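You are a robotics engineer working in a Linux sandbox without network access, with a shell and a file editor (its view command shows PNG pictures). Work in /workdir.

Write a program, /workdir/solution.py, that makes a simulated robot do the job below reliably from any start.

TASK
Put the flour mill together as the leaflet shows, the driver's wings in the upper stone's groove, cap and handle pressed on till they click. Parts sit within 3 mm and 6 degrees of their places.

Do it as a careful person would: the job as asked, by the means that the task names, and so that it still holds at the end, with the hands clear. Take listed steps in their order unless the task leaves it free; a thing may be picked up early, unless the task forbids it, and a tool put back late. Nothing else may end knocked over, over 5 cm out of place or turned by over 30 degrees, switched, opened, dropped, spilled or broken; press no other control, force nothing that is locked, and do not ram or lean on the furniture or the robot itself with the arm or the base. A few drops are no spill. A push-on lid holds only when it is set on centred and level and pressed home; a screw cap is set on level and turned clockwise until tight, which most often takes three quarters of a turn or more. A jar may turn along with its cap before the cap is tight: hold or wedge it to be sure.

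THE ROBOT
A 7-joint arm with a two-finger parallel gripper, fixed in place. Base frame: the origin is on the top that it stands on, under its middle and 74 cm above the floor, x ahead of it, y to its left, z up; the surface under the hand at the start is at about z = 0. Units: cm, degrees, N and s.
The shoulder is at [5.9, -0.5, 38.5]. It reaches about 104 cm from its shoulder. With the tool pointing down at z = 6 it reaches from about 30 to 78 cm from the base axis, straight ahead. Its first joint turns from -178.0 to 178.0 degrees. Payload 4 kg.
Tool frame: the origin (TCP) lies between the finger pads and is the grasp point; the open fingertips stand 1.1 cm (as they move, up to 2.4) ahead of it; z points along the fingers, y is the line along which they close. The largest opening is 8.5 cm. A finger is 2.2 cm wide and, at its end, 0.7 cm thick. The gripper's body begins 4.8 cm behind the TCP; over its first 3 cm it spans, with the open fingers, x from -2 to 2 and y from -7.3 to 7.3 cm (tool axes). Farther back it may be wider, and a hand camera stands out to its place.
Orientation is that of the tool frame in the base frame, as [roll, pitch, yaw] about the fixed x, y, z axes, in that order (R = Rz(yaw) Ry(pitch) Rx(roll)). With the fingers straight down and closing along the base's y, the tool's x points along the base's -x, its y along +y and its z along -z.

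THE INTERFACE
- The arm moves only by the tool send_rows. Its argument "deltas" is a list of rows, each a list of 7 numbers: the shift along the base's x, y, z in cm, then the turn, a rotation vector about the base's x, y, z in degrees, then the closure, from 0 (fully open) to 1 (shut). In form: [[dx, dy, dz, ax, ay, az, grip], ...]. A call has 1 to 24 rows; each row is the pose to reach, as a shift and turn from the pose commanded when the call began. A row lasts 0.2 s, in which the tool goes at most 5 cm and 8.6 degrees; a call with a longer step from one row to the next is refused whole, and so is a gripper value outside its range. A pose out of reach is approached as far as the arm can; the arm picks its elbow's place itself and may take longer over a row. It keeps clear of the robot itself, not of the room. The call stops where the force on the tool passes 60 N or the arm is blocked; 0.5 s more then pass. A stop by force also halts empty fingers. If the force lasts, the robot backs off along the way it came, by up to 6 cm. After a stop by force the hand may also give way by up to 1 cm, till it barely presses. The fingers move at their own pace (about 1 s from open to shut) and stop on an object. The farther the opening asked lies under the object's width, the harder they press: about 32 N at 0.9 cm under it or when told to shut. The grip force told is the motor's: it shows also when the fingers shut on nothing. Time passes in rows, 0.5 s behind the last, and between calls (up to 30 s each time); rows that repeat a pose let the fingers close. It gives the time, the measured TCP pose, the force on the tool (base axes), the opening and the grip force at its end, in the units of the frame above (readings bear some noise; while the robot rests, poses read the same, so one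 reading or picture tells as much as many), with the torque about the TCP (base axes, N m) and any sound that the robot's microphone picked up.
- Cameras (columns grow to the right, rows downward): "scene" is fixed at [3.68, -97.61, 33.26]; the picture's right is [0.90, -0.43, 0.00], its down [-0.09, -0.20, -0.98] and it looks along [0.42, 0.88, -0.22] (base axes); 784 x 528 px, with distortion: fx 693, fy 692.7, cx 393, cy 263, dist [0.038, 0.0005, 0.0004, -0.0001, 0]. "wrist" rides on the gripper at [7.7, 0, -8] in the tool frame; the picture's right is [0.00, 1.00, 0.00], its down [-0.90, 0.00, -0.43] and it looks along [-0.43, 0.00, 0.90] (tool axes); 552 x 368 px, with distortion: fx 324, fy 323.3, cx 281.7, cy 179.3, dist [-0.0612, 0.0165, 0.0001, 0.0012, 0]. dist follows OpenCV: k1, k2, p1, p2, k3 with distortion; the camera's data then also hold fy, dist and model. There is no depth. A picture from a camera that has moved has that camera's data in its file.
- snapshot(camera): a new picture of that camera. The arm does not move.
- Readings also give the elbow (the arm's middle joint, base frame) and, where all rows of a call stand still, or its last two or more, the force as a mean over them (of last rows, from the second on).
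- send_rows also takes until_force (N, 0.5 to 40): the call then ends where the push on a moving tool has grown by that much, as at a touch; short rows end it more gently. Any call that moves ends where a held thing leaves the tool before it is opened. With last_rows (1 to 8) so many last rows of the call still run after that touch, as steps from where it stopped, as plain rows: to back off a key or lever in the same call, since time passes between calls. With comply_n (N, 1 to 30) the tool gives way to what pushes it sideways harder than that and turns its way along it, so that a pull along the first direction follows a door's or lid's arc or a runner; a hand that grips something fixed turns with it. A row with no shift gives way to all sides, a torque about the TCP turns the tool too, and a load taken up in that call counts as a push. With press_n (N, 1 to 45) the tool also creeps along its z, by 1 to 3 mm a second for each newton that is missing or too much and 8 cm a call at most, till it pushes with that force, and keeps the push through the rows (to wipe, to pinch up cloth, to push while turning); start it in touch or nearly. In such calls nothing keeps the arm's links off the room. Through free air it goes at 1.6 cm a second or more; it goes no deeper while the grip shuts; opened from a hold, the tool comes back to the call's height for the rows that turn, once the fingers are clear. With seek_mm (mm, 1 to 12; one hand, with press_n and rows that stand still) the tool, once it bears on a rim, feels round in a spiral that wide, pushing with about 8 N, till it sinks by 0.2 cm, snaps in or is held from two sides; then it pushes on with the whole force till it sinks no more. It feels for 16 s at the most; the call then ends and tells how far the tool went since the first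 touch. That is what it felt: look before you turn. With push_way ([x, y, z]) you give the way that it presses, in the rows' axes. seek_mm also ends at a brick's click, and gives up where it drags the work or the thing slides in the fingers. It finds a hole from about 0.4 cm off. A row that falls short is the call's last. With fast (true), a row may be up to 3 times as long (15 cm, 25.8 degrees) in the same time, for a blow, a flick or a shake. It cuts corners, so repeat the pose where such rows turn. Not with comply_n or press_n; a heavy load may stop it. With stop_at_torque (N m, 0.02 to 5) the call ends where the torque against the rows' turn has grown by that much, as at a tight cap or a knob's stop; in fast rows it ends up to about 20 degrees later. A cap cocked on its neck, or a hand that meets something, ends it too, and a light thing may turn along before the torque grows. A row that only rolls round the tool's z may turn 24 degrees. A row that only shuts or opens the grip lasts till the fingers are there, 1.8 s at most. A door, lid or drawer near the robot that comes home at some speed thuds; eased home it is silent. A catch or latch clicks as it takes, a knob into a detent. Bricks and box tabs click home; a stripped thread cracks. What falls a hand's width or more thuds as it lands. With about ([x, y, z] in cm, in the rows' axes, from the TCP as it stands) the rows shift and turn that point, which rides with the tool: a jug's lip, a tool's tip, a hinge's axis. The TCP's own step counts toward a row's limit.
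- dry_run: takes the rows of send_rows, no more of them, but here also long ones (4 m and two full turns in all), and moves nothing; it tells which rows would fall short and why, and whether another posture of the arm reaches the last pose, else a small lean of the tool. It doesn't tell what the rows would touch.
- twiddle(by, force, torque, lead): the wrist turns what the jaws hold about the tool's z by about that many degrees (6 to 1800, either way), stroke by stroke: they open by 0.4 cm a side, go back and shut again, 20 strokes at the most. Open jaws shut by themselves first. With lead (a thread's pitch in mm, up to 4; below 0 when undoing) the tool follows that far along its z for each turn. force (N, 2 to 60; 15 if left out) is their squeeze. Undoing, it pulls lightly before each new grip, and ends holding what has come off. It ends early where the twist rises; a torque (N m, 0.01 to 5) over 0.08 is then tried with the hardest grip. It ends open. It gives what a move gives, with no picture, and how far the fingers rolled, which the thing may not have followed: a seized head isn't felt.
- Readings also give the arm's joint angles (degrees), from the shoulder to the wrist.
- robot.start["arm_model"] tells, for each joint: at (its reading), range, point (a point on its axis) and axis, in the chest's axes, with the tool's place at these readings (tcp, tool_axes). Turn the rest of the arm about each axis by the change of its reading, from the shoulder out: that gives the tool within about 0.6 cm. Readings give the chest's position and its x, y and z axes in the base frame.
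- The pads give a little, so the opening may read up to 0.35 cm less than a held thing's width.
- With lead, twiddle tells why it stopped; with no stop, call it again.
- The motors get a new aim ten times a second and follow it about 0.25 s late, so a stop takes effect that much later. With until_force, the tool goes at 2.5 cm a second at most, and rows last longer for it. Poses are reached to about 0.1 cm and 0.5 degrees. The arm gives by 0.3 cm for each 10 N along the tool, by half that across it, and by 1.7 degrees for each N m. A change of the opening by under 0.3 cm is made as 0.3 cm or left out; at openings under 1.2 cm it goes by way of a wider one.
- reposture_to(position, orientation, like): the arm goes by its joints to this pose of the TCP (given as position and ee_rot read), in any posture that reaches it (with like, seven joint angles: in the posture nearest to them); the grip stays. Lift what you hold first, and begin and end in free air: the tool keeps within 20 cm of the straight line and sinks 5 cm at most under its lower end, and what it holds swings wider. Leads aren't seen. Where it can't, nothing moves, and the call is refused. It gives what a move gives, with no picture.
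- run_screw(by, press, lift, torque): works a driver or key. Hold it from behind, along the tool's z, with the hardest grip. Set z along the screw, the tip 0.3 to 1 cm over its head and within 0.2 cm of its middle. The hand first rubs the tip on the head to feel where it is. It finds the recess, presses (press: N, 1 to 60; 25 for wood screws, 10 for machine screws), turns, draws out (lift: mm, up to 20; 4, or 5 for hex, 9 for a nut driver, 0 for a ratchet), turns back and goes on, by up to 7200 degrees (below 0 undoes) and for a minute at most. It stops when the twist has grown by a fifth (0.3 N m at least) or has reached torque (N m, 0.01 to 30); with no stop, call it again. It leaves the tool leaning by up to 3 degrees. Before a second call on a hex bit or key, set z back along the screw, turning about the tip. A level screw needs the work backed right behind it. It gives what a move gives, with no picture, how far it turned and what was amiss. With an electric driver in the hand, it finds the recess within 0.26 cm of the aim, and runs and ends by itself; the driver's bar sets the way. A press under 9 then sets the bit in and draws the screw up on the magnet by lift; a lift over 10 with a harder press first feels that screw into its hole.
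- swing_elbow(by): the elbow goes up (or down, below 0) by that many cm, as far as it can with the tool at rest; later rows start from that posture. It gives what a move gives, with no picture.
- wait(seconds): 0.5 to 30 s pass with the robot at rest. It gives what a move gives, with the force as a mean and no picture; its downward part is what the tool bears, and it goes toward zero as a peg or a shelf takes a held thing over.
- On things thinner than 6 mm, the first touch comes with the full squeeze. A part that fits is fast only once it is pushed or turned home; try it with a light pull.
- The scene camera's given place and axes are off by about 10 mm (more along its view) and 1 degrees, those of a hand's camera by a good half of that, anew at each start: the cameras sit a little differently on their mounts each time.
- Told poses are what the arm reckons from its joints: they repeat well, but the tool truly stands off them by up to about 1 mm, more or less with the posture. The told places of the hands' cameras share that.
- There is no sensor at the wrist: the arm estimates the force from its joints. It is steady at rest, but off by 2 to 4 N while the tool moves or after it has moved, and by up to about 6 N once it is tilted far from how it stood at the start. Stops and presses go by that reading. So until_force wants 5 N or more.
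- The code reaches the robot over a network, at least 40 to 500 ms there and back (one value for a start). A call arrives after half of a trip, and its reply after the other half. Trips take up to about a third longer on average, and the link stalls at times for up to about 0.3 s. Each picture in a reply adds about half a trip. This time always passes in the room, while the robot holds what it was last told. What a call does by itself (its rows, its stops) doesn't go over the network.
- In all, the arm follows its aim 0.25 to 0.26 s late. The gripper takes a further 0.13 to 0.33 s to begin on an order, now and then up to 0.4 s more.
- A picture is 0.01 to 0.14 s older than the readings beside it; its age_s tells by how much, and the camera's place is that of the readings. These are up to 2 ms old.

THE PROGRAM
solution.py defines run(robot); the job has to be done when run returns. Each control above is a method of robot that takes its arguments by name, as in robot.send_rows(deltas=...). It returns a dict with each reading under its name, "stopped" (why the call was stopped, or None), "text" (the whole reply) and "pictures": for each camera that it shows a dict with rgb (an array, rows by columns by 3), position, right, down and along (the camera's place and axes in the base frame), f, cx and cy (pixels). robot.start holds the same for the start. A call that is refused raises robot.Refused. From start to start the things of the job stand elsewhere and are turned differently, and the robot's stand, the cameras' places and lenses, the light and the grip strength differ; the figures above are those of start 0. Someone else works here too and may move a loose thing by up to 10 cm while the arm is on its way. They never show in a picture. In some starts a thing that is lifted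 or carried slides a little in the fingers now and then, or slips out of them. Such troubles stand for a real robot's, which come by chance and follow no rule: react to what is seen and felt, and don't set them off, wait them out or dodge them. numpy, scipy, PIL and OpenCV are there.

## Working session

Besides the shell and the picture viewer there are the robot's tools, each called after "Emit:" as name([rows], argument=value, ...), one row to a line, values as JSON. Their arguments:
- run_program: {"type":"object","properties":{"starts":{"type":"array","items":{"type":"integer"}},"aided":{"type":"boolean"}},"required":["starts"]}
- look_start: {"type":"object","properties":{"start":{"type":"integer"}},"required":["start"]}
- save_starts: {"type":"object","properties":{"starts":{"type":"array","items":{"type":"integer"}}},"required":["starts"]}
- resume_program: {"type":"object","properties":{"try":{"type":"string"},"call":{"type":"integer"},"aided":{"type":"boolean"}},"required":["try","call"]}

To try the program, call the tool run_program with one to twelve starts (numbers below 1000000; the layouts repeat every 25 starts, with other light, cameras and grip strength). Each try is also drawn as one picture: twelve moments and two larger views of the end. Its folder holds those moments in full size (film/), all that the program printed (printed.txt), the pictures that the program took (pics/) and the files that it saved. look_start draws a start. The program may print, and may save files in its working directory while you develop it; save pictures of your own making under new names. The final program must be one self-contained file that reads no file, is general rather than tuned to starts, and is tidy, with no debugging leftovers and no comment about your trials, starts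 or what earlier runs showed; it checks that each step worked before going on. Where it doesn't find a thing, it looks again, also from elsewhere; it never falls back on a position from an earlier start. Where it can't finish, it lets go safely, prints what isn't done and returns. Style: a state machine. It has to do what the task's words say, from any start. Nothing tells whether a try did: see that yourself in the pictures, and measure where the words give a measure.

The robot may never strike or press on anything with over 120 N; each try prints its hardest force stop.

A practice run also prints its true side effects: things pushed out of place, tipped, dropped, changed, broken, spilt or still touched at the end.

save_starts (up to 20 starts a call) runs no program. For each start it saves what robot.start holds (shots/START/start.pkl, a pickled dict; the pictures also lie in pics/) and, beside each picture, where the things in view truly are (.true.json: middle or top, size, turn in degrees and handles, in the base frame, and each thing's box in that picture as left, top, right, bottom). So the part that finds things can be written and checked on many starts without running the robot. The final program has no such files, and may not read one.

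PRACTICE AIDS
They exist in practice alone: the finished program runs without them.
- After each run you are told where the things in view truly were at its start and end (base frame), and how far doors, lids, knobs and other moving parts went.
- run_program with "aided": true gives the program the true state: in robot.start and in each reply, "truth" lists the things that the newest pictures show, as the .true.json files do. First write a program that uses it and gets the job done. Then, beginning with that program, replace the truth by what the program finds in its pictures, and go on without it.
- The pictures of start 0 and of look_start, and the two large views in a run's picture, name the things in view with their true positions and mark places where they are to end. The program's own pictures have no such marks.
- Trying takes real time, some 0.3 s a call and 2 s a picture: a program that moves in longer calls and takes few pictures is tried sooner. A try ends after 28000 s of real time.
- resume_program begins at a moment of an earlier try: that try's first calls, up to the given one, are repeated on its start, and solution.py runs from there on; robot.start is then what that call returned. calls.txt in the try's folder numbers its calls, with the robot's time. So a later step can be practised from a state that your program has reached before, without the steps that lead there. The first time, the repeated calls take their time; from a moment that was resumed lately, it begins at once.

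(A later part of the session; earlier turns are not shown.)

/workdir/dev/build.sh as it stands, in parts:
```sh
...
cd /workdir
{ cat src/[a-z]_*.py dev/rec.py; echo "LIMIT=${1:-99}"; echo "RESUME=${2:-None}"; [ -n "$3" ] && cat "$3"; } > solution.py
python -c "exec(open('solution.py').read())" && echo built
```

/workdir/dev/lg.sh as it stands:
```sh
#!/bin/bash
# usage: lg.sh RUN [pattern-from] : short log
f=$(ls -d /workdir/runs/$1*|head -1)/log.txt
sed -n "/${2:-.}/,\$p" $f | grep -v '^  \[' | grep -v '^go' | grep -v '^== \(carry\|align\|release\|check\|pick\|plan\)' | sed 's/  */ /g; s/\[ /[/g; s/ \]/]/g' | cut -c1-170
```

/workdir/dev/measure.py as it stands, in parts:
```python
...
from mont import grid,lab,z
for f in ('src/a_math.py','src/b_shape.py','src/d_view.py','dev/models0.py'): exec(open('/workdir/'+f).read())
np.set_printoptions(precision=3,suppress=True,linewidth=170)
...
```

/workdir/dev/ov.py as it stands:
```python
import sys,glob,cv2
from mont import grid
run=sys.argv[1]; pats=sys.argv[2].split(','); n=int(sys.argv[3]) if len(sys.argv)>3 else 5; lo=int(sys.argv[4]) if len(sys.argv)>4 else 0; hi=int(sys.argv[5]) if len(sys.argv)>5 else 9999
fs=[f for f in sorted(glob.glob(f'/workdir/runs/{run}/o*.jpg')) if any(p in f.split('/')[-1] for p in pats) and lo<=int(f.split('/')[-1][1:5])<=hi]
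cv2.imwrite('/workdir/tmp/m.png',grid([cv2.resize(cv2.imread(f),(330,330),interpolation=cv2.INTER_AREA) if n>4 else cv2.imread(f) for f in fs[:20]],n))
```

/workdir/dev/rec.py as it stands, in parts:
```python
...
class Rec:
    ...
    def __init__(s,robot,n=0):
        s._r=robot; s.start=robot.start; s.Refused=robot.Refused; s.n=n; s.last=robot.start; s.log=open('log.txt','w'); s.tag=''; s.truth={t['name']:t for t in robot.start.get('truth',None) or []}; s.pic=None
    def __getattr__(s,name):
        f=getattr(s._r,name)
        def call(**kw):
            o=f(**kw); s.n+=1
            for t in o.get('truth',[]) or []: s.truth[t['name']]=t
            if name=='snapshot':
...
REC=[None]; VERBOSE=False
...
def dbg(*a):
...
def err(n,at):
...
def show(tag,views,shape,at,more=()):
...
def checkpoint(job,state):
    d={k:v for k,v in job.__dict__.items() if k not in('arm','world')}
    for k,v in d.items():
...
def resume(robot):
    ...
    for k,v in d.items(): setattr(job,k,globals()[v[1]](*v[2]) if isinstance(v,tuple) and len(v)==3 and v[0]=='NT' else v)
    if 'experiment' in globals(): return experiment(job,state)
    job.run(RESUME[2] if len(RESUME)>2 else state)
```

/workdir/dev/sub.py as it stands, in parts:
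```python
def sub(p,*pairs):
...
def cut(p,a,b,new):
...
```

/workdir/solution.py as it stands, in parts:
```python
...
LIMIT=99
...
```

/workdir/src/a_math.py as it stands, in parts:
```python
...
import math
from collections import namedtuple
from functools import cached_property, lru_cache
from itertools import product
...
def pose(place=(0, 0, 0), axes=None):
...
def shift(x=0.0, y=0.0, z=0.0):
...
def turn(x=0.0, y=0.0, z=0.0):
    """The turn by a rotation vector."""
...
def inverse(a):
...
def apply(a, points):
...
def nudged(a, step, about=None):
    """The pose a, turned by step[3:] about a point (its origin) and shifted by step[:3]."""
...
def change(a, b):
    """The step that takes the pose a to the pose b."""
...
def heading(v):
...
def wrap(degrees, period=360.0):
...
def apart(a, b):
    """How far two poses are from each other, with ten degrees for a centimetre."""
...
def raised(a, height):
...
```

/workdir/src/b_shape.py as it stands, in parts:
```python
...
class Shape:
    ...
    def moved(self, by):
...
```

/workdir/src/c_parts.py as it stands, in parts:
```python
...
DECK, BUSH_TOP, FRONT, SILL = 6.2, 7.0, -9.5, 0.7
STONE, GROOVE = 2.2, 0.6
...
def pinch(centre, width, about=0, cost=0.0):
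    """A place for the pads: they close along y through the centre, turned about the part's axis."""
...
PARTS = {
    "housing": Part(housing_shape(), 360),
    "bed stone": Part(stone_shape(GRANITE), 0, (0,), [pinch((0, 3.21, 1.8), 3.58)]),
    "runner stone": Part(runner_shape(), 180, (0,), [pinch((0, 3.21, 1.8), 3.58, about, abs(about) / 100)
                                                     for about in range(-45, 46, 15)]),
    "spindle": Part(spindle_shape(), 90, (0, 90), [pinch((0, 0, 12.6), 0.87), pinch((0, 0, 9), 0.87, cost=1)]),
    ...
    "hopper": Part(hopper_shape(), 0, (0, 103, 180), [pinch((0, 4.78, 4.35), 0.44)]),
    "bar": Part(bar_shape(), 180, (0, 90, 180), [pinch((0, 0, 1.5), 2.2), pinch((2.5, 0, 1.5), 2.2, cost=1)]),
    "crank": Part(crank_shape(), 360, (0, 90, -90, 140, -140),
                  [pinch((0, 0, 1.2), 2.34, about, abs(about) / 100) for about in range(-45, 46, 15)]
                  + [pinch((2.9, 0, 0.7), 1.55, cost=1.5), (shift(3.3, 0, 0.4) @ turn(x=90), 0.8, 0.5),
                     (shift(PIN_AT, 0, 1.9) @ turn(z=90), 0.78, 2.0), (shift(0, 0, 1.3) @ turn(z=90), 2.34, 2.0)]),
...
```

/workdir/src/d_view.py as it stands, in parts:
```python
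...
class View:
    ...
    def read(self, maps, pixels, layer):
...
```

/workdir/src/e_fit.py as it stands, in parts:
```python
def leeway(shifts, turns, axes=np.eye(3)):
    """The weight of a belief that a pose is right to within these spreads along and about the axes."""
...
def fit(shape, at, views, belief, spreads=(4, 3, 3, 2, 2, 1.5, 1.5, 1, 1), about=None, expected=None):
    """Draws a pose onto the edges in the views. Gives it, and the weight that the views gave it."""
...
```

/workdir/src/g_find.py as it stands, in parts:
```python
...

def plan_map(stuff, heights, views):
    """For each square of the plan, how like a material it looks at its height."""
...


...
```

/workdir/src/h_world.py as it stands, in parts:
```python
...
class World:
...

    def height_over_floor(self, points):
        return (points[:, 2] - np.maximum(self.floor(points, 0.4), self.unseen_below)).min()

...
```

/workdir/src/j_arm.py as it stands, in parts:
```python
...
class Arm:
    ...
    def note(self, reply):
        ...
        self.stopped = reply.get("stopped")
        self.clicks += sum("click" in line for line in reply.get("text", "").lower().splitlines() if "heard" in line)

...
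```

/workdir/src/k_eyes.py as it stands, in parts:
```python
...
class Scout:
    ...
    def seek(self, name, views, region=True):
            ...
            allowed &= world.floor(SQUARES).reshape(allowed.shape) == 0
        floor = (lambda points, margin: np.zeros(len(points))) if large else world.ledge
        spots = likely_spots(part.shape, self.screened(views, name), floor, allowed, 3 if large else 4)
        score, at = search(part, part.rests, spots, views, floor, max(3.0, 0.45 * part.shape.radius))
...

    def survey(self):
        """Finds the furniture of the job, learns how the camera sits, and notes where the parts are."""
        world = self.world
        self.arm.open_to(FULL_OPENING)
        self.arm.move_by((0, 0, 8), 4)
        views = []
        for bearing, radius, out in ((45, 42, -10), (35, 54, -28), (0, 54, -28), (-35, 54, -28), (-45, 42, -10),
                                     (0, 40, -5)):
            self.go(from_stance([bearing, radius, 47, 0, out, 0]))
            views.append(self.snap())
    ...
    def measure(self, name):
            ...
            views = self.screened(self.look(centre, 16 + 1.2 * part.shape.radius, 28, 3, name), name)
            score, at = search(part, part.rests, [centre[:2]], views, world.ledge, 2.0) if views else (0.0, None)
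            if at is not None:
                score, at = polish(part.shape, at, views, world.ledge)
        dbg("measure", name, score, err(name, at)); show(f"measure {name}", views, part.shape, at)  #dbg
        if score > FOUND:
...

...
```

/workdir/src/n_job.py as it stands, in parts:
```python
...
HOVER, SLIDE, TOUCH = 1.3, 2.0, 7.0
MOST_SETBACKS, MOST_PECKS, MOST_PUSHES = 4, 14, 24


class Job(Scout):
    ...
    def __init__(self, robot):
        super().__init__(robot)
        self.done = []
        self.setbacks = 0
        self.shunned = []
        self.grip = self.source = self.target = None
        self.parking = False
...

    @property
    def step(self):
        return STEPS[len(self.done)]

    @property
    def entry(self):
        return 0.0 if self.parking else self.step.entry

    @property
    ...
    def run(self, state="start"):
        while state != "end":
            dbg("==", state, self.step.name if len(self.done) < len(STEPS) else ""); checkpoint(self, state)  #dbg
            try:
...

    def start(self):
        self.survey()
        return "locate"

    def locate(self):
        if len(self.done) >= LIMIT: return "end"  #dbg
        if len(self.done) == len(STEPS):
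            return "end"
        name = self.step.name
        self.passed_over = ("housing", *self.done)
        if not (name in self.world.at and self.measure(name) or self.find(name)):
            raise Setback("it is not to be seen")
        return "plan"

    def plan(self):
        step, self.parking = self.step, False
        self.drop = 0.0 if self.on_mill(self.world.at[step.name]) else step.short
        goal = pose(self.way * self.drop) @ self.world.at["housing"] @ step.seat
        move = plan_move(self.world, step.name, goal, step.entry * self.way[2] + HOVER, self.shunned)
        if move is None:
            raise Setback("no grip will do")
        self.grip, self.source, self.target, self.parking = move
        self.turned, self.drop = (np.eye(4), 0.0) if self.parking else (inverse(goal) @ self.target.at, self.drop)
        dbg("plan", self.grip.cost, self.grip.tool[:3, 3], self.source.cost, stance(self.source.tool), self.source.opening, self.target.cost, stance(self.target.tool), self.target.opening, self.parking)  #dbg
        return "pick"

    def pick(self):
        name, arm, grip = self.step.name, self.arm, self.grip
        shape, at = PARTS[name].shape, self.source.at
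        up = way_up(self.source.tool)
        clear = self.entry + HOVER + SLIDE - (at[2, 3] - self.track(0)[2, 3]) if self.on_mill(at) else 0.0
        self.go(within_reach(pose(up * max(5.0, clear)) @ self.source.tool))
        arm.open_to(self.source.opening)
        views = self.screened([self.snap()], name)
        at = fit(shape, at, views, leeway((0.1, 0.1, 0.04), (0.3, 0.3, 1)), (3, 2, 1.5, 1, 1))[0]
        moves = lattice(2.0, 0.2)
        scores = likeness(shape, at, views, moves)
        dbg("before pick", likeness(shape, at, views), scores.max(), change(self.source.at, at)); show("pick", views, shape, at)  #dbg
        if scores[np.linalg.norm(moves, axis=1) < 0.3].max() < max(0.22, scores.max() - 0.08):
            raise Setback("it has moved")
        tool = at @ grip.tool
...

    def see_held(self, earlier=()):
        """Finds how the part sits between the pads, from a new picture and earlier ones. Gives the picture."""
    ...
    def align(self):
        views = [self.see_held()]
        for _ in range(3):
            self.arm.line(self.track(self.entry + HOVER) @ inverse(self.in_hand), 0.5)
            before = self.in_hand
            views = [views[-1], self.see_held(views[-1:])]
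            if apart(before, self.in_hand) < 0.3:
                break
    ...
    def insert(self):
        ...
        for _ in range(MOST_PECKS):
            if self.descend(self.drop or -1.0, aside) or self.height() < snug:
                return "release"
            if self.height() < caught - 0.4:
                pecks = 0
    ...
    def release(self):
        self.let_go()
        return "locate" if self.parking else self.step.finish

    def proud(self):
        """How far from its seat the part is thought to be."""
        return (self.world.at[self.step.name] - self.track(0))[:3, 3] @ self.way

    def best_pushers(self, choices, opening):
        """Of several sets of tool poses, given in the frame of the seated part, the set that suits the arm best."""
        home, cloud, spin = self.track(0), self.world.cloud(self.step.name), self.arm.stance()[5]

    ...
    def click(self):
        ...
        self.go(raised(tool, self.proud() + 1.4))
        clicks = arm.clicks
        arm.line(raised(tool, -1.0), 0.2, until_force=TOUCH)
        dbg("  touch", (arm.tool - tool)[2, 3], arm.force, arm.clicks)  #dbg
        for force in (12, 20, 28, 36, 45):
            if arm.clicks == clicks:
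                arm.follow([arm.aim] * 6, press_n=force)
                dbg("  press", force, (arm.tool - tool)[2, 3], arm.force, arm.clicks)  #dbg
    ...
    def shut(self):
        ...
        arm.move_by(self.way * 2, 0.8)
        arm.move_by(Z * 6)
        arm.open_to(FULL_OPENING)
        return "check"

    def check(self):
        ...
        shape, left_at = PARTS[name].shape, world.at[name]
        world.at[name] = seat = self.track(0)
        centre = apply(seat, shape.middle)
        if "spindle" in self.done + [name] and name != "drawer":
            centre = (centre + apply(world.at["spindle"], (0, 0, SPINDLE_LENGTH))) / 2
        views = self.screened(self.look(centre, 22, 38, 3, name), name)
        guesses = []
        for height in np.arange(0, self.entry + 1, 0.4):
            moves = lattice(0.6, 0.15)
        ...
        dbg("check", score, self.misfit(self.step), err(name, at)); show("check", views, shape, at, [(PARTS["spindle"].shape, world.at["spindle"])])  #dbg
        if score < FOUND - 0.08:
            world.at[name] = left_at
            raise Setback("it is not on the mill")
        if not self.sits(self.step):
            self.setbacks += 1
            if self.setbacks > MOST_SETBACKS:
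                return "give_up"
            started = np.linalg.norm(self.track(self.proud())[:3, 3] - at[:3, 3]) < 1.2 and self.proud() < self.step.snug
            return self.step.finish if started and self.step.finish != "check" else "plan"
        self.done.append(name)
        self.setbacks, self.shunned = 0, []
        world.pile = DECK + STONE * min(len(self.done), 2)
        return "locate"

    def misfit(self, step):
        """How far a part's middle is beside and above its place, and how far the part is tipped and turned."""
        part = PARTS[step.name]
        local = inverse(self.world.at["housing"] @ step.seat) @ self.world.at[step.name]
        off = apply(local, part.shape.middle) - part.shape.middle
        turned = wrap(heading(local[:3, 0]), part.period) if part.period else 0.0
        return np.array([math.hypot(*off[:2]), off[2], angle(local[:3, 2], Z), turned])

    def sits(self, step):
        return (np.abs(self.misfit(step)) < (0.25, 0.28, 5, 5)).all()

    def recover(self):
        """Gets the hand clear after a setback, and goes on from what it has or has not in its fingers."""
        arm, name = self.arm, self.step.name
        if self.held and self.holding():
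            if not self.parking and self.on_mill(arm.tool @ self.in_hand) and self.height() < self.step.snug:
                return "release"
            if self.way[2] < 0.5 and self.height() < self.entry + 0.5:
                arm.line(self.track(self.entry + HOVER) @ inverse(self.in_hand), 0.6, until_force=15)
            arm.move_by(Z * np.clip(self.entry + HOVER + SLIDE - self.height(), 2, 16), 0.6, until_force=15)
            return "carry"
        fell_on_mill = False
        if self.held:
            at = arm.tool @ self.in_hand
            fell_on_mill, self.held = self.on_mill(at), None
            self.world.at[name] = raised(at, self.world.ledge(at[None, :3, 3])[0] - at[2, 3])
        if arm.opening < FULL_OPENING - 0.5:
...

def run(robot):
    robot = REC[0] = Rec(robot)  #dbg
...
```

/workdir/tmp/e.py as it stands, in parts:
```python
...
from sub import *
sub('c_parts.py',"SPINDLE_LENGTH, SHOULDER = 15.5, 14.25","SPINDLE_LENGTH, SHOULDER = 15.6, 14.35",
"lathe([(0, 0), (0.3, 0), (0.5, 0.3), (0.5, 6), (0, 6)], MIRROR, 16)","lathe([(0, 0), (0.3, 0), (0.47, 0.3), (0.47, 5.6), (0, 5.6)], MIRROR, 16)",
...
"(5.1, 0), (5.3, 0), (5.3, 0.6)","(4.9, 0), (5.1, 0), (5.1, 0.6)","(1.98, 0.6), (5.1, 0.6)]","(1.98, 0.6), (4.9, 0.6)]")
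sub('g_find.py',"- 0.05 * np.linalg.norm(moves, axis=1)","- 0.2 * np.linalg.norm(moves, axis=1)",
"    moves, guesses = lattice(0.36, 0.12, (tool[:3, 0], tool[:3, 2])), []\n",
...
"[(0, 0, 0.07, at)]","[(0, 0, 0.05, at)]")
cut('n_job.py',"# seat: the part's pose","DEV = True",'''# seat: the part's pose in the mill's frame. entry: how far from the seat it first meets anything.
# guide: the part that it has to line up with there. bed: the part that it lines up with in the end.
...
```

```bash
cd /workdir && python - <<'E'
import sys; sys.path.insert(0,'dev')
from sub import *
sub('a_math.py','from collections import namedtuple\n','from collections import Counter, namedtuple\nfrom contextlib import suppress\n')
sub('j_arm.py','''        self.clicks += sum("click" in line for line in reply.get("text", "").lower().splitlines() if "heard" in line)''',
'''        self.clicks += any(line.startswith("heard") and ("snap" in line or "click" in line)
                           for line in reply.get("text", "").splitlines())''')
sub('n_job.py','''MOST_SETBACKS, MOST_PECKS, MOST_PUSHES = 4, 14, 24
''','''MOST_SETBACKS, MOST_PECKS, MOST_PUSHES, MOST_NUDGES = 5, 16, 24, 3
''',
'''        self.done = []
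        self.setbacks = 0
        self.shunned = []
''','''        self.step, self.done = STEPS[0], []
        self.setbacks, self.nudges, self.shunned = 0, Counter(), []
        self.clicks_before, self.mill_in_doubt = 0, False
''',
'''    @property
    def step(self):
        return STEPS[len(self.done)]
''','''    @property
    def next_look(self):
        return "inspect" if self.step.name in self.done else "check"

    @property
    def clicked(self):
        return self.arm.clicks > self.clicks_before
''',
'''self.step.name if len(self.done) < len(STEPS) else "")''','self.step.name)')
cut('n_job.py','    def start(self):','    def plan(self):','''    def start(self):
        self.survey(20 * (self.setbacks % 3) - 60 * (self.setbacks % 3 == 2))
        return "locate"

    def locate(self):
        if len(self.done) >= LIMIT: return "end"  #dbg
        self.passed_over = ("housing", *self.done)
        if self.mill_in_doubt:
            self.find_mill()
        if len(self.done) == len(STEPS):
            return "inspect"
        self.step = STEPS[len(self.done)]
        if not (self.step.name in self.world.at and self.measure(self.step.name) or self.find(self.step.name)):
            raise Setback("it is not to be seen")
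        return "plan"

    def move_mill(self, to):
        """Notes a new pose of the housing. What is on it goes along."""
        move = to @ inverse(self.world.at["housing"])
        for name in ("housing", *self.done):
            self.world.at[name] = move @ self.world.at[name]

    def find_mill(self):
        before = self.world.at["housing"]
        found = self.measure("housing") or self.find("housing")
        now, self.world.at["housing"] = self.world.at.get("housing"), before
        if not found:
            raise Setback("the mill is not to be seen")
        self.move_mill(now)
        self.mill_in_doubt = False

    def see_mill(self, views):
        """Makes sure that the mill still stands where it stood, give or take a little."""
        shape, views = PARTS["housing"].shape, self.screened(views, "housing")
        belief = leeway((0.1, 0.1, 0.01), (0.01, 0.01, 0.3))
        at = fit(shape, self.world.at["housing"], views, belief, (3, 2, 1.5, 1, 1))[0]
        dbg("mill", likeness(shape, at, views), err("housing", at))  #dbg
        if likeness(shape, at, views)[0] < FOUND - 0.1:
            self.find_mill()
        else:
            self.move_mill(at)

''')
cut('n_job.py','    def pick(self):','    def see_held(','''    def grasp(self, above):
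        """Comes down on the part from a height, if it is still where it was seen, and closes the fingers on it."""
        name, arm, grip = self.step.name, self.arm, self.grip
        shape, at, up = PARTS[name].shape, self.source.at, way_up(self.source.tool)
        self.go(within_reach(pose(up * above) @ self.source.tool))
        arm.open_to(self.source.opening)
        views = self.screened([self.snap()], name)
        at = fit(shape, at, views, leeway((0.1, 0.1, 0.04), (0.3, 0.3, 1)), (3, 2, 1.5, 1, 1))[0]
        dbg("before pick", likeness(shape, at, views), change(self.source.at, at)); show("pick", views, shape, at)  #dbg
        if name not in self.done and not stays(shape, at, views, 2.0, 0.22):
            raise Setback("it has moved")
        tool = at @ grip.tool
        if not (arm.line(pose(up * 3) @ tool, 1.0, until_force=12) and arm.line(tool, 0.3, until_force=9)):
            if apart(arm.tool, tool) > 0.45:
                self.shunned.append(grip)
                raise Setback("the fingers met something")
        arm.open_to(0)
        off = apply(inverse(arm.tool), tool[:3, 3])
        dbg("gripped", arm.opening, grip.width, off)  #dbg
        if not self.holding():
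            self.shunned.append(grip)
            raise Setback("the fingers did not close on it")
        self.held, self.in_hand = name, shift(off[0], 0, off[2]) @ inverse(grip.tool)

    def pick(self):
        at = self.source.at
        clear = self.entry + HOVER + SLIDE - (at[2, 3] - self.track(0)[2, 3]) if self.on_mill(at) else 0.0
        self.grasp(max(5.0, clear))
        self.clicks_before = self.arm.clicks
        self.arm.move_by(way_up(self.source.tool) * max(6.0, clear), 0.6)
        self.must_hold()
        return "carry"

''')
sub('n_job.py','''        views = [self.see_held()]
        for _ in range(3):
''','''        views = [self.see_held()]
        if not (self.done or self.parking or self.setbacks or stays(PARTS["housing"].shape, self.world.at["housing"],
                                                   self.screened(views, "housing"), 10.0, 0.15)):
            return "put_back"
        for _ in range(3):
''',
'''            if self.descend(self.drop or -1.0, aside) or self.height() < snug:
                return "release"
''','''            if self.descend(self.drop or -1.0, aside) and not self.drop:
                self.see_held()
                if self.height() < -0.7 and not self.parking:
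                    raise Setback("it finds nothing to rest on")
            if self.height() < max(snug, self.drop + 0.2):
                return "release"
''',
'''        return "locate" if self.parking else self.step.finish
''','''        return "locate" if self.parking else self.step.finish

    def put_back(self):
        """Frees the hand, so as to look for the mill afresh."""
        self.target, self.parking, self.drop, self.mill_in_doubt = self.source, True, 0.0, True
        self.setbacks += 1
        return "carry"
''',
'''        clicks = arm.clicks
''','',
'''        for force in (12, 20, 28, 36, 45):
            if arm.clicks == clicks:
''','''        for force in (9, 13, 17, 21, 26, 31, 38, 45):
            if not self.clicked:
''',
'''        arm.move_by(Z * 6)
        arm.open_to(FULL_OPENING)
        return "check"
''','''        arm.move_by(Z * 6)
        arm.open_to(FULL_OPENING)
        return self.next_look
''',
'''        world.at[name] = seat = self.track(0)
        centre = apply(seat, shape.middle)
''','''        world.at[name] = self.track(0)
        centre = apply(world.at[name], shape.middle)
''',
'''        views = self.screened(self.look(centre, 22, 38, 3, name), name)
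        guesses = []
''','''        views = self.look(centre, 22, 38, 3, name)
        self.see_mill(views)
        views, seat, guesses = self.screened(views, name), self.track(0), []
''')
cut('n_job.py','        if score < FOUND - 0.08:\n            world.at[name] = left_at','def run(robot):','''        if score < FOUND - 0.08:
            world.at[name] = left_at
            raise Setback("it is not on the mill")
        return self.verdict()

    def verdict(self):
        """Says how to go on from where the part was just seen."""
        step = self.step
        aside, height = self.misfit(step)
        if step.finish == "click":
            home = self.clicked
        else:
            home = height < 0.35 and aside < (0.2 if step.finish == "shut" else 1.3)
        if not home:
            self.setbacks += 1
            if self.setbacks > MOST_SETBACKS:
                return "give_up"
            beside = np.linalg.norm((self.track(self.proud()) - self.world.at[step.name])[:3, 3])
            return step.finish if step.finish != "check" and beside < 1.2 and self.proud() < step.snug else "plan"
        if step.name == "runner stone" and self.wants_nudge(step):
            return "straighten"
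        self.done.append(step.name)
        self.setbacks, self.shunned = 0, []
        self.world.pile = DECK + STONE * min(len(self.done), 2)
        return "locate"

    def true_place(self, step, at):
        """Of the poses in which a part is in its place, the nearest to a pose."""
        seat, period = self.world.at["housing"] @ step.seat, PARTS[step.name].period
        yaw = heading((inverse(seat) @ at)[:3, 0])
        return seat @ turn(z=yaw - wrap(yaw, period) if period else yaw)

    def misfit(self, step):
        """How far any point of a part is beside its place, and how far above or below."""
        at, corners = self.world.at[step.name], PARTS[step.name].shape.corners
        off = apply(at, corners) - apply(self.true_place(step, at), corners)
        return np.array([np.linalg.norm(off[:, :2], axis=1).max(), np.abs(off[:, 2]).max()])

    def wants_nudge(self, step):
        return self.misfit(step)[0] > 0.22 and self.nudges[step.name] < MOST_NUDGES

    def straighten(self):
        """Pinches a part that is on but out of true, and slides it to its place."""
        step, world = self.step, self.world
        self.nudges[step.name] += 1
        site = Site(world, PARTS[step.name], world.at[step.name], world.cloud(step.name))
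        _, self.grip, self.source, self.target = best_move(site, site, self.shunned)
        if self.grip is None:
            return self.next_look
        dbg("plan", self.grip.cost, self.grip.tool[:3, 3], self.source.cost, stance(self.source.tool), self.source.opening)  #dbg
        self.grasp(5.0)
        self.see_held()
        at = self.arm.tool @ self.in_hand
        move = change(at, self.true_place(step, at)) * (1, 1, 0, 0, 0, 1)
        self.arm.line(nudged(self.arm.tool, move, at[:3, 3]), 0.1, until_force=TOUCH)
        dbg("nudged", move, self.arm.force, self.arm.stopped)  #dbg
        self.let_go()
        return self.next_look

    def inspect(self):
        """Looks the whole mill over, and has what is out of true set right."""
        world, steps = self.world, {step.name: step for step in STEPS}
        views = self.look(apply(world.at["housing"], (1.5, -1.5, 13)), 27, 35, 3)
        views += self.look(apply(world.at["housing"], (0, FRONT, 6)), 26, 40, 1, "drawer")
        self.see_mill(views)
        astray = []
        for name in ("hoop", "hopper", "bar", "crank", "cap", "handle", "drawer"):
            shape, seen = PARTS[name].shape, self.screened(views, name)
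            at = self.mill_frame("crank") @ steps[name].seat if name in ("cap", "handle") else world.at[name]
            at = best_turn(shape, at, seen, 12) if name in ("bar", "crank") else at
            world.at[name] = fit(shape, at, seen, leeway(0.3, (1, 1, 3)), (3, 2, 2, 1.5, 1.5, 1, 1))[0]
            dbg("inspect", name, likeness(shape, world.at[name], seen), self.misfit(steps[name]), err(name, world.at[name]))  #dbg
            if self.misfit(steps[name]).max() > 0.5 or likeness(shape, world.at[name], seen)[0] < 0.12:
                astray.append(name)
        show("inspect", views, PARTS["hopper"].shape + PARTS["housing"].shape.moved(shift(z=-11)), world.at["hopper"], [(PARTS[n].shape, world.at[n]) for n in ("bar", "crank", "cap", "handle", "drawer")])  #dbg
        for name, state in (("bar", "straighten"), ("crank", "straighten"), ("drawer", "shut")):
            if self.wants_nudge(steps[name]):
                self.step = steps[name]
                self.nudges[name] += state == "shut"
                return state
        print("Not quite in place: " + ", ".join(astray) if astray else "The mill is put together.")
        return "end"

    def lift_clear(self):
        """Takes the held part back out the way it went in."""
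        if self.way[2] < 0.5 and self.height() < self.entry + 0.5:
            self.arm.line(self.track(self.entry + HOVER) @ inverse(self.in_hand), 0.6, until_force=15)
        self.arm.move_by(Z * np.clip(self.entry + HOVER + SLIDE - self.height(), 2, 16), 0.6, until_force=15)

    def back_off(self):
        """Gets the empty fingers clear of whatever they were at."""
        arm = self.arm
        if self.grip and arm.opening < FULL_OPENING - 0.5:
            arm.open_to(max(arm.opening, min(self.grip.width + 0.8, FULL_OPENING)))
            arm.move_by(way_up(arm.tool) * 6, 0.8, until_force=15)
        arm.open_to(FULL_OPENING)

    def recover(self):
        """Gets the hand clear after a setback, and goes on from what it has or has not in its fingers."""
        if self.world.unseen_below:
            return "start"
        at = self.arm.tool @ self.in_hand if self.held else None
        if self.held and self.holding():
            if not self.parking and self.on_mill(at) and -0.7 < self.height() < self.step.snug:
                return "release"
            self.lift_clear()
            return "carry" if self.parking or self.setbacks % 2 or self.on_mill(self.source.at) else "put_back"
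        self.held = None
        self.back_off()
        if at is None:
            return "locate"
        self.world.at[self.step.name] = raised(at, self.world.ledge(at[None, :3, 3])[0] - at[2, 3])
        return self.next_look if self.on_mill(at) else "locate"

    def give_up(self):
        """Sets down what it holds, gets clear, and tells what is left."""
        with suppress(Setback, self.arm.robot.Refused):
            if self.held and self.holding():
                with suppress(Setback):
                    self.lift_clear()
                    self.go(raised(self.source.at, self.entry + HOVER) @ inverse(self.in_hand), 3.0)
                self.arm.move_by(Z * (1 - self.arm.tool[2, 3]), 0.4, until_force=TOUCH)
                self.let_go()
            self.back_off()
        print("Not done:", ", ".join(step.name for step in STEPS[len(self.done):]) or "the last look over the mill")
        return "end"


''')
sub('g_find.py','''def plan_map(''','''def stays(shape, at, views, reach, least):
    """Whether the views bear out a pose, and none beside it clearly better."""
    moves = np.r_[lattice(0.25, 0.2), lattice(reach, max(0.2, reach / 25))]
    scores = likeness(shape, at, views, moves)
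    return scores[np.linalg.norm(moves, axis=1) < 0.3].max() >= max(least, scores.max() - 0.08)


def plan_map(''')
sub('k_eyes.py','''    def survey(self):
        """Finds the furniture of the job, learns how the camera sits, and notes where the parts are."""
        world = self.world
        self.arm.open_to(FULL_OPENING)
        self.arm.move_by((0, 0, 8), 4)
''','''    def survey(self, aside):
        """Looks round, turned aside by some degrees; learns how the camera sits, and notes where things are."""
        world = self.world = World()
        self.arm.open_to(FULL_OPENING)
        self.arm.move_by(Z * max(38 - self.arm.tool[2, 3], 0), 4)
''','from_stance([bearing, radius, 47','from_stance([bearing + aside, radius, 47',
'''        floor = (lambda points, margin: np.zeros(len(points))) if large else world.ledge
''','''        floor = world.ground_of(name)
''',
'''            score, at = search(part, part.rests, [centre[:2]], views, world.ledge, 2.0) if views else (0.0, None)
            if at is not None:
                score, at = polish(part.shape, at, views, world.ledge)
''','''            floor = world.ground_of(name)
            score, at = search(part, part.rests, [centre[:2]], views, floor, 2.0) if views else (0.0, None)
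            if at is not None:
                score, at = polish(part.shape, at, views, floor)
''')
sub('h_world.py','''    def height_over_floor(''','''    def ground_of(self, name):
        """The heights on which a thing may lie, as a function like ledge."""
        return self.ledge if self.shapes[name].radius < 10 else lambda points, margin: np.zeros(len(points))

    def height_over_floor(''')
sub('c_parts.py','''[pinch((2.9, 0, 0.7), 1.55, cost=1.5), ''','''[pinch((x, 0, 0.78), 1.55, cost=1.5) for x in (2.9, 4.1)]
                  + [''','''pinch((2.5, 0, 1.5), 2.2, cost=1)]''','''pinch((2.5, 0, 1.5), 2.2, cost=1),
                                                  pinch((3.7, 0, 1.5), 2.2, cost=2)]''')
s=open('dev/rec.py').read()
s=s.replace("    if 'experiment' in globals()","    if 'step' not in d: job.step=STEPS[len(job.done)]\n    if 'experiment' in globals()")
s=s.replace("            o=f(**kw); s.n+=1\n","            t0=time.time(); o=f(**kw); s.n+=1; s.wall[name]=s.wall.get(name,0)+time.time()-t0\n").replace("s.pic=None\n","s.pic=None; s.wall={}\n",1)
s=s.replace("    d={k:v for k,v in job.__dict__","    REC[0].log.write(f\"  [time] {time.strftime('%T')} cpu {time.process_time():.0f} sim {REC[0].last['t']:.0f} \"+' '.join(f'{k} {v:.0f}' for k,v in REC[0].wall.items())+'\\n')\n    d={k:v for k,v in job.__dict__")
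open('dev/rec.py','w').write(s)
E
grep -n "large" src/k_eyes.py; dev/build.sh 99 "('024_start7',629)"; python - <<'E'
exec(open('/workdir/dev/off.py').read())
for n,p in PARTS.items(): print(n,round(p.shape.radius,1),len(grips_of(p)))
E
```

```text
83:        large = part.shape.radius > 10
88:        spots = likely_spots(part.shape, self.screened(views, name), floor, allowed, 3 if large else 4)
built
housing 12.4 0
bed stone 5.1 66
runner stone 5.1 556
spindle 7.8 592
driver 3.8 1998
spring 1.9 432
hoop 6.4 126
hopper 6.1 68
bar 5.9 949
crank 5.4 2044
cap 1.5 432
handle 2.5 422
drawer 6.1 106
board 20.5 0
leaflet 26.7 0
```

Emit:
resume_program(try="024_start7", call=629, aided=true)

```text
start 7: the program ran to its end; ended at 1956 s after 237 calls; force stops 0; side effects: none; picture: runs/025_start7/film.png
truly, at the start (base frame, cm): flour mill housing middle [53.3, 11.3, 3.5], turned 131.0 degrees; bed stone middle [76.9, 6.6, 2.1], turned 106.0 degrees; runner stone middle [88.1, -2.1, 2.0], turned 138.0 degrees; wooden hoop middle [71.5, -28.5, 3.3], turned 108.0 degrees; flour drawer middle [62.6, -3.1, 2.9], turned -146.0 degrees; spindle middle [23.0, 25.1, 8.8], turned 135.0 degrees; winged driver middle [42.8, 25.1, 2.2], turned 135.0 degrees; short spring middle [28.3, 34.5, 2.6], turned -44.0 degrees; hopper middle [32.4, 20.2, 3.3], turned -56.0 degrees; bearing bar middle [49.4, 32.7, 1.9], turned 138.0 degrees; mill crank middle [37.3, 34.4, 2.5], turned 48.0 degrees; crank handle middle [44.7, 46.0, 1.2], turned -12.0 degrees; spindle cap middle [39.0, 30.1, 2.0], turned 132.0 degrees; flour mill leaflet middle [34.0, -9.1, 13.3], turned 134.0 degrees; millstone board middle [72.5, -8.8, 0.5], turned 135.0 degrees
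truly, at the end (base frame, cm): flour mill housing middle [53.3, 11.3, 3.5], turned 131.0 degrees; wooden hoop middle [52.5, 10.4, 8.9], turned -20.0 degrees; flour drawer middle [61.7, 4.2, 4.8], turned -150.0 degrees; spindle middle [52.5, 10.4, 11.8], turned -50.0 degrees; short spring middle [52.6, 10.5, 13.8], turned -56.0 degrees; hopper middle [52.5, 10.4, 13.3], turned -75.0 degrees; bearing bar middle [52.7, 10.5, 15.8], turned 131.0 degrees; mill crank middle [50.1, 13.5, 18.1], turned 129.0 degrees; crank handle middle [47.5, 16.7, 19.8], turned 162.0 degrees; spindle cap middle [52.7, 10.4, 19.3], turned 18.0 degrees; hopper board middle [35.0, 28.6, 1.9], turned 135.0 degrees
Not done: drawer
```

```bash
cd /workdir && dev/lg.sh 025 | head -90; grep "\[time" runs/025_start7/log.txt | sed -n '1p;$p'
```

```text
== click handle
 touch 0.07 [-0.8 1.2 1.8] 0
 press 9 -0.04 [-1.3 1.6 8.6] 0
 press 13 -0.13 [-1.7 2.3 11.8] 0
 press 17 -0.21 [-2.6 3.3 16.7] 1
mill [0.38] at [53.34 11.21 3.63] yaw 130.7 tilt 0.1 ERR [0.04 -0.09 0.13] y-0.3 t0
spindle [0.09 0.01 3.94 0.21 -0.97 0.57] at [52.44 10.39 11.87] yaw 131.3 tilt 1.0 ERR [-0.06 -0.01 0.07] y1.3 t-0
check 0.6 [0.43 0.11] at [47.47 16.72 19.93] yaw 84.9 tilt 0.3 ERR [-0.03 0.02 0.13] y0.0 t0
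== locate handle
measure drawer 0.56 at [62.62 -3.13 2.95] yaw -146.3 tilt 0.0 ERR [0.02 -0.03 0.05] y-0.3 t0
plan 0.2 [0. 1.45 2.58] 0.0 [-2.1 55.93 3.69 -0. -0. -54.16] 7.6 0.0 [41.5 48.17 3.58 0. 0. -86.5] 7.6 True
before pick [0.5] [0.04 0. 0.02 0.03 0.06 -0.01]
gripped 5.59 5.6 [0.04 -0.02 0.03]
!! setback pick it is not in the fingers
== recover drawer
== locate drawer
measure drawer 0.53 at [62.04 -3.07 2.95] yaw -146.8 tilt 0.0 ERR [-0.06 0.03 0.05] y0.2 t0
plan 0.2 [0. 1.45 2.58] 0.0 [-2.05 55.37 3.69 -0. -0. -54.78] 7.6 0.0 [41.5 48.17 3.58 0. 0. -86.5] 7.6 True
before pick [0.47] [0.02 -0. 0.02 0.03 0.07 -0.01]
gripped 5.59 5.6 [0.08 -0.01 0.02]
!! setback carry stopped on the way: stopped in row 7: the held thing left the tool; the commanded pose is now the measured one
== recover drawer
== locate drawer
measure drawer 0.53 at [61.88 -3.65 2.97] yaw -145.5 tilt 0.0 ERR [-0.02 -0.05 0.07] y0.5 t0
plan 0.2 [0. 1.45 2.58] 0.0 [-2.68 55.21 3.72 -0. -0. -52.87] 7.6 0.0 [41.5 48.17 3.58 0. 0. -86.5] 7.6 True
before pick [0.49] [0.03 0. 0.02 0.02 0.06 -0.02]
gripped 5.59 5.6 [0.09 -0.05 0.02]
!! setback carry stopped on the way: stopped in row 6: the held thing left the tool; the commanded pose is now the measured one
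== recover drawer
== locate drawer
measure drawer 0.14 at [63.2 3.67 2.85] yaw 119.3 tilt 7.8 ERR [1.5 -0.53 -1.95] y-90.7 t-100 ***
seek drawer 0.13 at [59.58 5.81 2.12] yaw 32.1 tilt 170.5 ERR [-2.12 1.61 -2.68] y-177.9 t63 ***
seek drawer 0.15 at [55.8 18.95 8.09] yaw 45.7 tilt 171.3 ERR [-5.9 14.75 3.29] y-164.3 t63 ***
!! setback locate it is not to be seen
== recover drawer
== locate drawer
seek drawer 0.09 at [54.13 17.85 7.94] yaw 132.1 tilt 176.4 ERR [-7.57 13.65 3.14] y-77.9 t68 ***
!! setback locate it is not to be seen
== recover drawer
== locate drawer
seek drawer 0.22 at [55.28 18.74 8.04] yaw -138.1 tilt 3.6 ERR [-6.42 14.54 3.24] y11.9 t-104 ***
!! setback locate it is not to be seen
== give_up drawer
  [time] 18:35:32 cpu 1 sim 1472 
  [time] 18:42:41 cpu 68 sim 1950 send_rows 288 wait 34 snapshot 32
```

View /workdir/runs/025_start7/film.png

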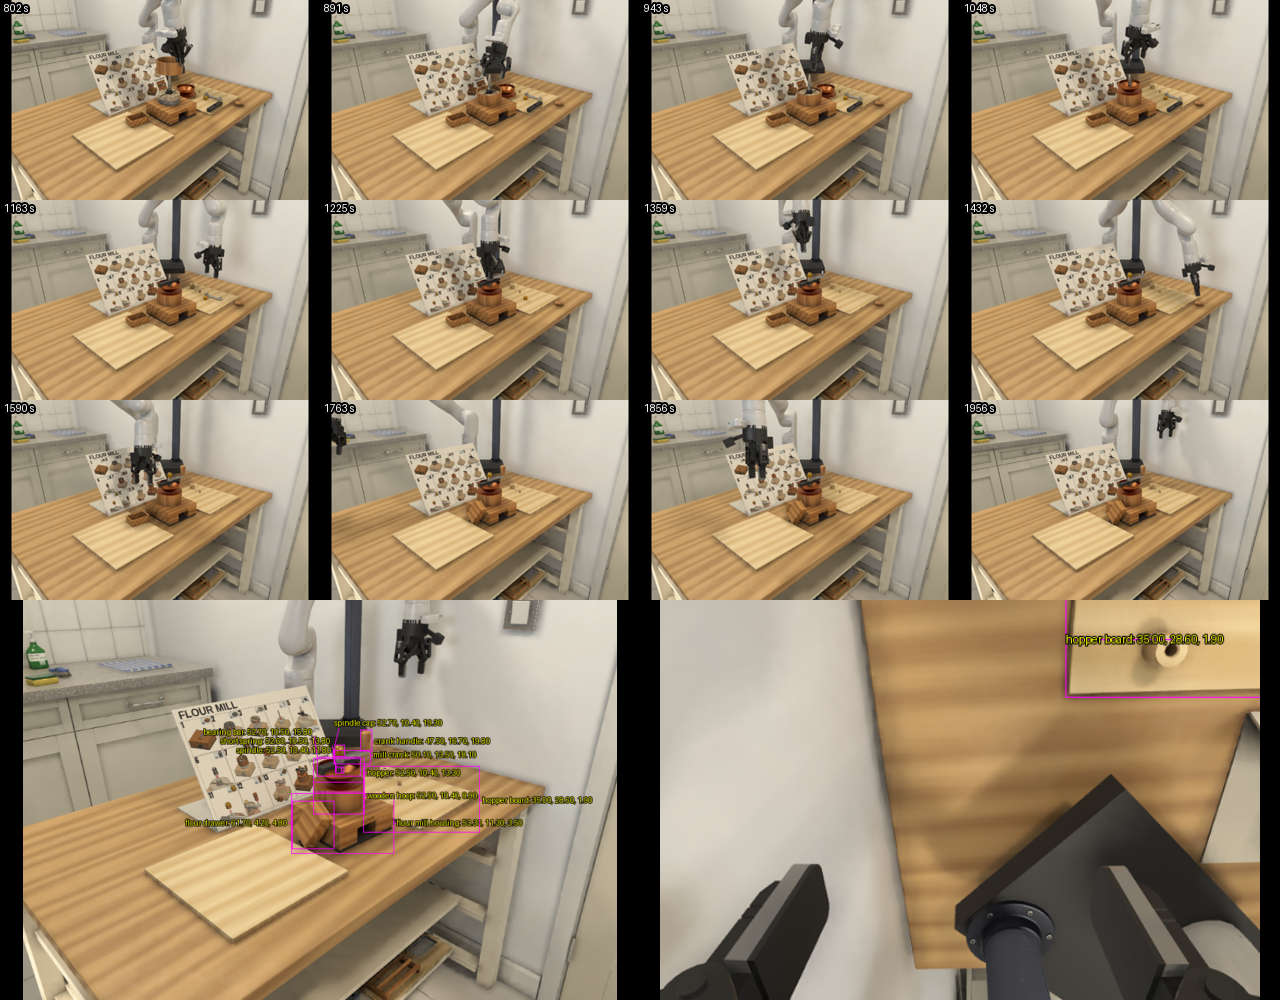

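```bash
cd /workdir && grep -v "\[time" runs/025_start7/log.txt | sed -n '/== pick drawer/,/measure drawer 0.14/p' | grep -v "snap$\| wait \|^go" | cut -c1-230 | head -70
```

```text
== pick drawer
  [659]  24x[0.67,-0.47,-2.54,0.14,-0.05,-107.43,0.0] p=[61.38,-1.75,13.57] F=[-1.0,2.1,0.3] w=8.48 q=[-28,62,-52,81,51,62,-10]  
  [660]  20x[0.5,-0.36,-1.91,0.05,0.01,-80.66,0.0] p=[61.8,-2.1,11.71] F=[1.0,1.8,0.2] w=8.48 q=[-20,58,-34,81,37,53,-80]  
  [661]  2x[0.0,0.0,-3.0,-0.0,-0.0,0.0,0.0] p=[61.83,-2.05,8.67] F=[0.5,1.6,0.8] w=8.48 q=[-20,60,-33,81,38,50,-81]  
  [662]  3x[0.0,0.0,0.0,0.0,0.0,0.0,0.11] p=[61.82,-2.06,8.66] F=[0.5,1.5,0.6] w=7.6 q=[-20,60,-33,81,38,50,-81]  ['mean force: [0.4,1.53,0.69]']
before pick [0.5] [ 0.04  0.    0.02  0.03  0.06 -0.01]
  [665]  2x[0.04,0.05,-1.96,0.03,0.03,0.01,0.11] until_force=12 p=[61.88,-2.05,6.62] F=[-0.3,1.6,0.7] w=7.6 q=[-20,62,-32,81,39,48,-82]  
  [666]  10x[-0.0,-0.0,-3.0,0.0,0.0,0.0,0.11] until_force=9 p=[61.89,-2.01,3.71] F=[-0.9,0.8,1.5] w=7.6 q=[-18,65,-31,81,40,45,-82]  
  [667]  3x[0.0,0.0,0.0,0.0,0.0,0.0,1.0] p=[61.9,-2.02,3.74] F=[-1.1,0.8,1.8] w=5.59 q=[-19,65,-31,81,40,45,-82]  ['mean force: [-0.81,0.8,1.72]']
gripped 5.59 5.6 [ 0.04 -0.02  0.03]
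  [668]  10x[0.0,0.0,6.0,0.0,0.0,0.0,1.0] p=[61.82,-2.04,8.56] F=[0.3,2.1,-0.4] w=3.72 q=[-20,60,-33,81,39,50,-82] stopped in row 9: the held thing left the tool; the commanded pose is now the measured one ['stopped in row 9: the 
!! setback pick it is not in the fingers
== recover drawer
  [669]  3x[0.0,0.0,0.0,0.0,0.0,0.0,0.25] p=[61.83,-2.08,8.56] F=[0.4,2.1,-0.1] w=6.39 q=[-20,60,-33,81,39,50,-82]  ['mean force: [0.41,2.17,-0.05]']
  [670]  8x[-0.02,-0.01,6.0,0.0,0.0,0.0,0.25] until_force=15 p=[61.86,-2.05,14.6] F=[-1.3,1.9,-2.1] w=6.39 q=[-21,55,-35,80,35,56,-79]  
  [671]  3x[0.0,0.0,0.0,0.0,0.0,0.0,0.0] p=[61.86,-2.04,14.59] F=[-1.4,1.7,-2.3] w=8.52 q=[-21,55,-35,80,35,56,-79]  ['mean force: [-1.29,1.69,-2.26]']
== locate drawer
  [672]  2x[2.12,-3.37,1.5,-0.1,0.17,-6.89,0.0] p=[63.85,-5.41,15.98] F=[0.0,1.1,-0.8] w=8.52 q=[-23,56,-35,74,33,61,-80]  
  [675]  24x[-0.09,4.38,0.0,0.17,0.01,114.05,0.0] p=[63.86,-0.99,16.05] F=[-1.2,1.8,-0.7] w=8.52 q=[-26,64,-57,74,54,70,18]  
  [676]  4x[-0.01,0.23,0.0,0.0,-0.01,5.94,0.0] p=[63.88,-0.83,16.04] F=[-0.3,1.7,-1.0] w=8.52 q=[-26,64,-58,74,54,70,23]  
  [679]  1x[0.0,0.0,2.03,-0.0,-0.0,0.0,0.0] p=[63.77,-0.84,18.12] F=[0.7,2.8,-0.3] w=8.52 q=[-27,63,-60,73,54,73,23]  
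  [680]  21x[-6.59,-0.32,0.0,-10.41,-12.08,74.6,0.0] p=[57.2,-1.15,18.11] F=[-0.6,1.8,0.5] w=8.52 q=[-41,59,-70,106,77,57,71]  
  [681]  2x[0.0,0.0,-3.0,0.0,0.0,0.0,0.0] p=[57.24,-1.11,15.09] F=[-0.7,2.8,0.7] w=8.52 q=[-40,62,-67,107,82,56,68]  
measure drawer 0.53 at [62.04 -3.07  2.95] yaw -146.8 tilt 0.0 ERR [-0.06  0.03  0.05] y0.2 t0
== plan drawer
plan 0.2 [0.   1.45 2.58] 0.0 [ -2.05  55.37   3.69  -0.    -0.   -54.78] 7.6 0.0 [ 41.5   48.17   3.58   0.     0.   -86.5 ] 7.6 True
== pick drawer
  [684]  1x[0.0,0.0,2.59,-0.0,0.0,0.0,0.0] p=[57.26,-1.19,17.71] F=[-1.3,2.7,-0.5] w=8.52 q=[-40,59,-70,106,78,57,71]  
  [685]  24x[2.08,-0.44,0.0,19.04,4.68,-95.76,0.0] p=[59.28,-1.56,17.66] F=[0.0,1.3,-1.1] w=8.52 q=[-33,56,-58,93,57,57,-8]  
  [686]  23x[1.95,-0.44,0.0,6.1,5.27,-91.08,0.0] p=[61.27,-1.98,17.68] F=[-0.4,1.0,-0.4] w=8.52 q=[-22,52,-39,81,35,59,-80]  
  [687]  4x[0.0,0.0,-9.0,-0.0,0.0,-0.0,0.0] p=[61.29,-2.03,8.69] F=[0.4,0.7,0.2] w=8.52 q=[-21,60,-34,83,40,49,-84]  
  [688]  3x[0.0,0.0,0.0,0.0,0.0,0.0,0.11] p=[61.3,-2.04,8.72] F=[0.6,0.6,0.5] w=7.6 q=[-21,60,-34,83,40,49,-84]  ['mean force: [0.51,0.68,0.47]']
before pick [0.47] [ 0.02 -0.    0.02  0.03  0.07 -0.01]
  [691]  2x[0.01,0.06,-1.98,0.06,0.13,0.04,0.11] until_force=12 p=[61.24,-1.91,6.66] F=[-0.7,1.7,0.2] w=7.6 q=[-20,62,-33,83,41,47,-84]  
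  [692]  11x[-0.0,-0.0,-3.0,0.0,0.0,0.0,0.11] until_force=9 p=[61.3,-1.92,3.72] F=[-0.7,0.6,0.0] w=7.6 q=[-20,65,-32,82,43,45,-86]  
  [693]  3x[0.0,0.0,0.0,0.0,0.0,0.0,1.0] p=[61.3,-1.92,3.73] F=[-0.8,0.6,0.3] w=5.59 q=[-20,65,-32,82,43,45,-86]  ['mean force: [-0.79,0.51,0.24]']
gripped 5.59 5.6 [ 0.08 -0.01  0.02]
  [694]  11x[0.0,0.0,6.0,0.0,0.0,0.0,1.0] p=[61.34,-1.93,9.75] F=[-0.7,2.0,-0.7] w=5.59 q=[-21,59,-35,83,39,50,-83]  
== carry drawer
  [695]  7x[0.0,0.0,12.19,-0.0,-0.0,0.0,1.0] p=[61.24,-1.9,21.36] F=[0.6,0.7,-1.7] w=4.11 q=[-23,50,-41,78,34,64,-79] stopped in row 7: the held thing left the tool; the commanded pose is now the measured one ['heard: thud','stopp
!! setback carry stopped on the way: stopped in row 7: the held thing left the tool; the commanded pose is now the measured one
== recover drawer
  [696]  3x[0.0,0.0,0.0,0.0,0.0,0.0,0.25] p=[61.26,-1.91,21.36] F=[0.2,0.7,-1.3] w=6.44 q=[-23,50,-41,78,34,64,-79]  ['mean force: [0.32,0.65,-1.22]']
  [697]  8x[-0.01,-0.01,6.0,0.0,0.0,0.0,0.25] until_force=15 p=[61.24,-1.89,27.37] F=[-0.1,2.6,-0.7] w=6.44 q=[-23,46,-42,74,30,71,-76]  
  [698]  3x[0.0,0.0,0.0,0.0,0.0,0.0,0.0] p=[61.23,-1.95,27.41] F=[-0.1,2.8,-0.3] w=8.52 q=[-23,46,-42,74,30,71,-76]  ['mean force: [-0.24,2.74,-0.35]']
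== locate drawer
  [699]  5x[2.12,-3.41,-12.3,-0.14,0.04,-6.23,0.0] p=[63.36,-5.27,15.04] F=[0.0,0.8,0.2] w=8.52 q=[-24,57,-37,75,36,59,-82]  
  [702]  24x[-0.09,4.36,-0.02,0.15,-0.05,114.02,0.0] p=[63.22,-0.94,15.05] F=[-0.4,0.5,-1.8] w=8.52 q=[-27,65,-58,76,56,69,16]  
  [703]  4x[-0.01,0.23,-0.0,0.0,-0.01,5.94,0.0] p=[63.26,-0.75,15.06] F=[-0.8,0.9,-1.7] w=8.52 q=[-27,65,-59,76,56,70,21]  
  [706]  1x[0.0,-0.0,2.02,0.0,0.0,-0.0,0.0] p=[63.19,-0.73,17.17] F=[0.3,1.2,-1.1] w=8.52 q=[-28,64,-61,75,56,72,22]  
  [707]  21x[-6.57,-0.3,0.0,-10.41,-12.13,74.61,0.0] p=[56.71,-1.03,17.08] F=[-0.9,1.2,-0.4] w=8.52 q=[-41,60,-70,107,79,58,69]  
  [708]  2x[0.0,0.0,-3.0,0.0,-0.0,-0.0,0.0] p=[56.71,-1.0,14.06] F=[-1.0,1.1,-0.3] w=8.52 q=[-39,63,-67,108,84,56,66]  
measure drawer 0.53 at [61.88 -3.65  2.97] yaw -145.5 tilt 0.0 ERR [-0.02 -0.05  0.07] y0.5 t0
== plan drawer
plan 0.2 [0.   1.45 2.58] 0.0 [ -2.68  55.21   3.72  -0.    -0.   -52.87] 7.6 0.0 [ 41.5   48.17   3.58   0.     0.   -86.5 ] 7.6 True
== pick drawer
  [711]  2x[0.0,0.0,3.63,-0.0,0.0,0.0,0.0] p=[56.67,-1.0,17.74] F=[-0.4,1.7,-0.8] w=8.52 q=[-41,60,-71,107,78,59,70]  
  [712]  24x[2.28,-0.78,0.0,18.73,4.52,-95.13,0.0] p=[58.94,-1.82,17.72] F=[-0.5,1.9,0.2] w=8.52 q=[-35,56,-60,94,60,58,-9]  
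  [713]  23x[2.12,-0.79,0.0,6.07,5.17,-90.45,0.0] p=[61.1,-2.61,17.68] F=[0.6,2.7,0.4] w=8.52 q=[-24,53,-42,81,38,60,-80]  
  [714]  4x[0.0,0.0,-9.0,-0.0,-0.0,0.0,0.0] p=[61.1,-2.62,8.6] F=[-0.2,1.3,0.4] w=8.52 q=[-22,61,-37,83,43,51,-84]  
  [715]  3x[0.0,0.0,0.0,0.0,0.0,0.0,0.11] p=[61.08,-2.59,8.66] F=[-0.1,1.1,0.0] w=7.63 q=[-22,61,-37,83,43,51,-84]  ['mean force: [-0.34,1.21,0.06]']
before pick [0.49] [ 0.03  0.    0.02  0.02  0.06 -0.02]
  [718]  2x[0.03,0.05,-1.96,0.17,-0.01,-0.05,0.11] until_force=12 p=[61.08,-2.55,6.69] F=[-0.3,1.2,0.9] w=7.63 q=[-22,63,-36,83,44,49,-84]  
  [719]  11x[-0.0,-0.0,-3.0,0.0,0.0,0.0,0.11] until_force=9 p=[61.09,-2.55,3.74] F=[-0.9,0.6,0.9] w=7.63 q=[-21,65,-34,82,45,46,-85]  
  [720]  3x[0.0,0.0,0.0,0.0,0.0,0.0,1.0] p=[61.08,-2.54,3.75] F=[-0.8,0.5,1.1] w=5.59 q=[-21,65,-34,83,45,46,-85]  ['mean force: [-0.81,0.62,1.17]']
gripped 5.59 5.6 [ 0.09 -0.05  0.02]
  [721]  10x[0.0,0.0,6.0,0.0,0.0,0.0,1.0] p=[61.13,-2.5,9.74] F=[-1.4,1.7,-1.6] w=5.59 q=[-22,60,-37,83,42,52,-83]  
== carry drawer
  [722]  7x[0.0,0.0,12.17,-0.0,-0.0,-0.0,1.0] p=[61.08,-2.55,21.91] F=[-0.1,0.7,-2.0] w=5.59 q=[-25,51,-44,78,36,66,-78]  
  [723]  24x[-18.48,34.43,0.0,-0.02,-0.06,10.41,1.0] p=[62.87,2.74,21.92] F=[-0.9,2.0,-0.5] w=2.04 q=[-18,52,-42,74,35,68,-81] stopped in row 6: the held thing left the tool; the commanded pose is now the measured one ['heard: thu
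```

```bash
cd /workdir && python dev/ov.py 025_start7 drawer,pick 5 640 720
```

```text
(no output)
```

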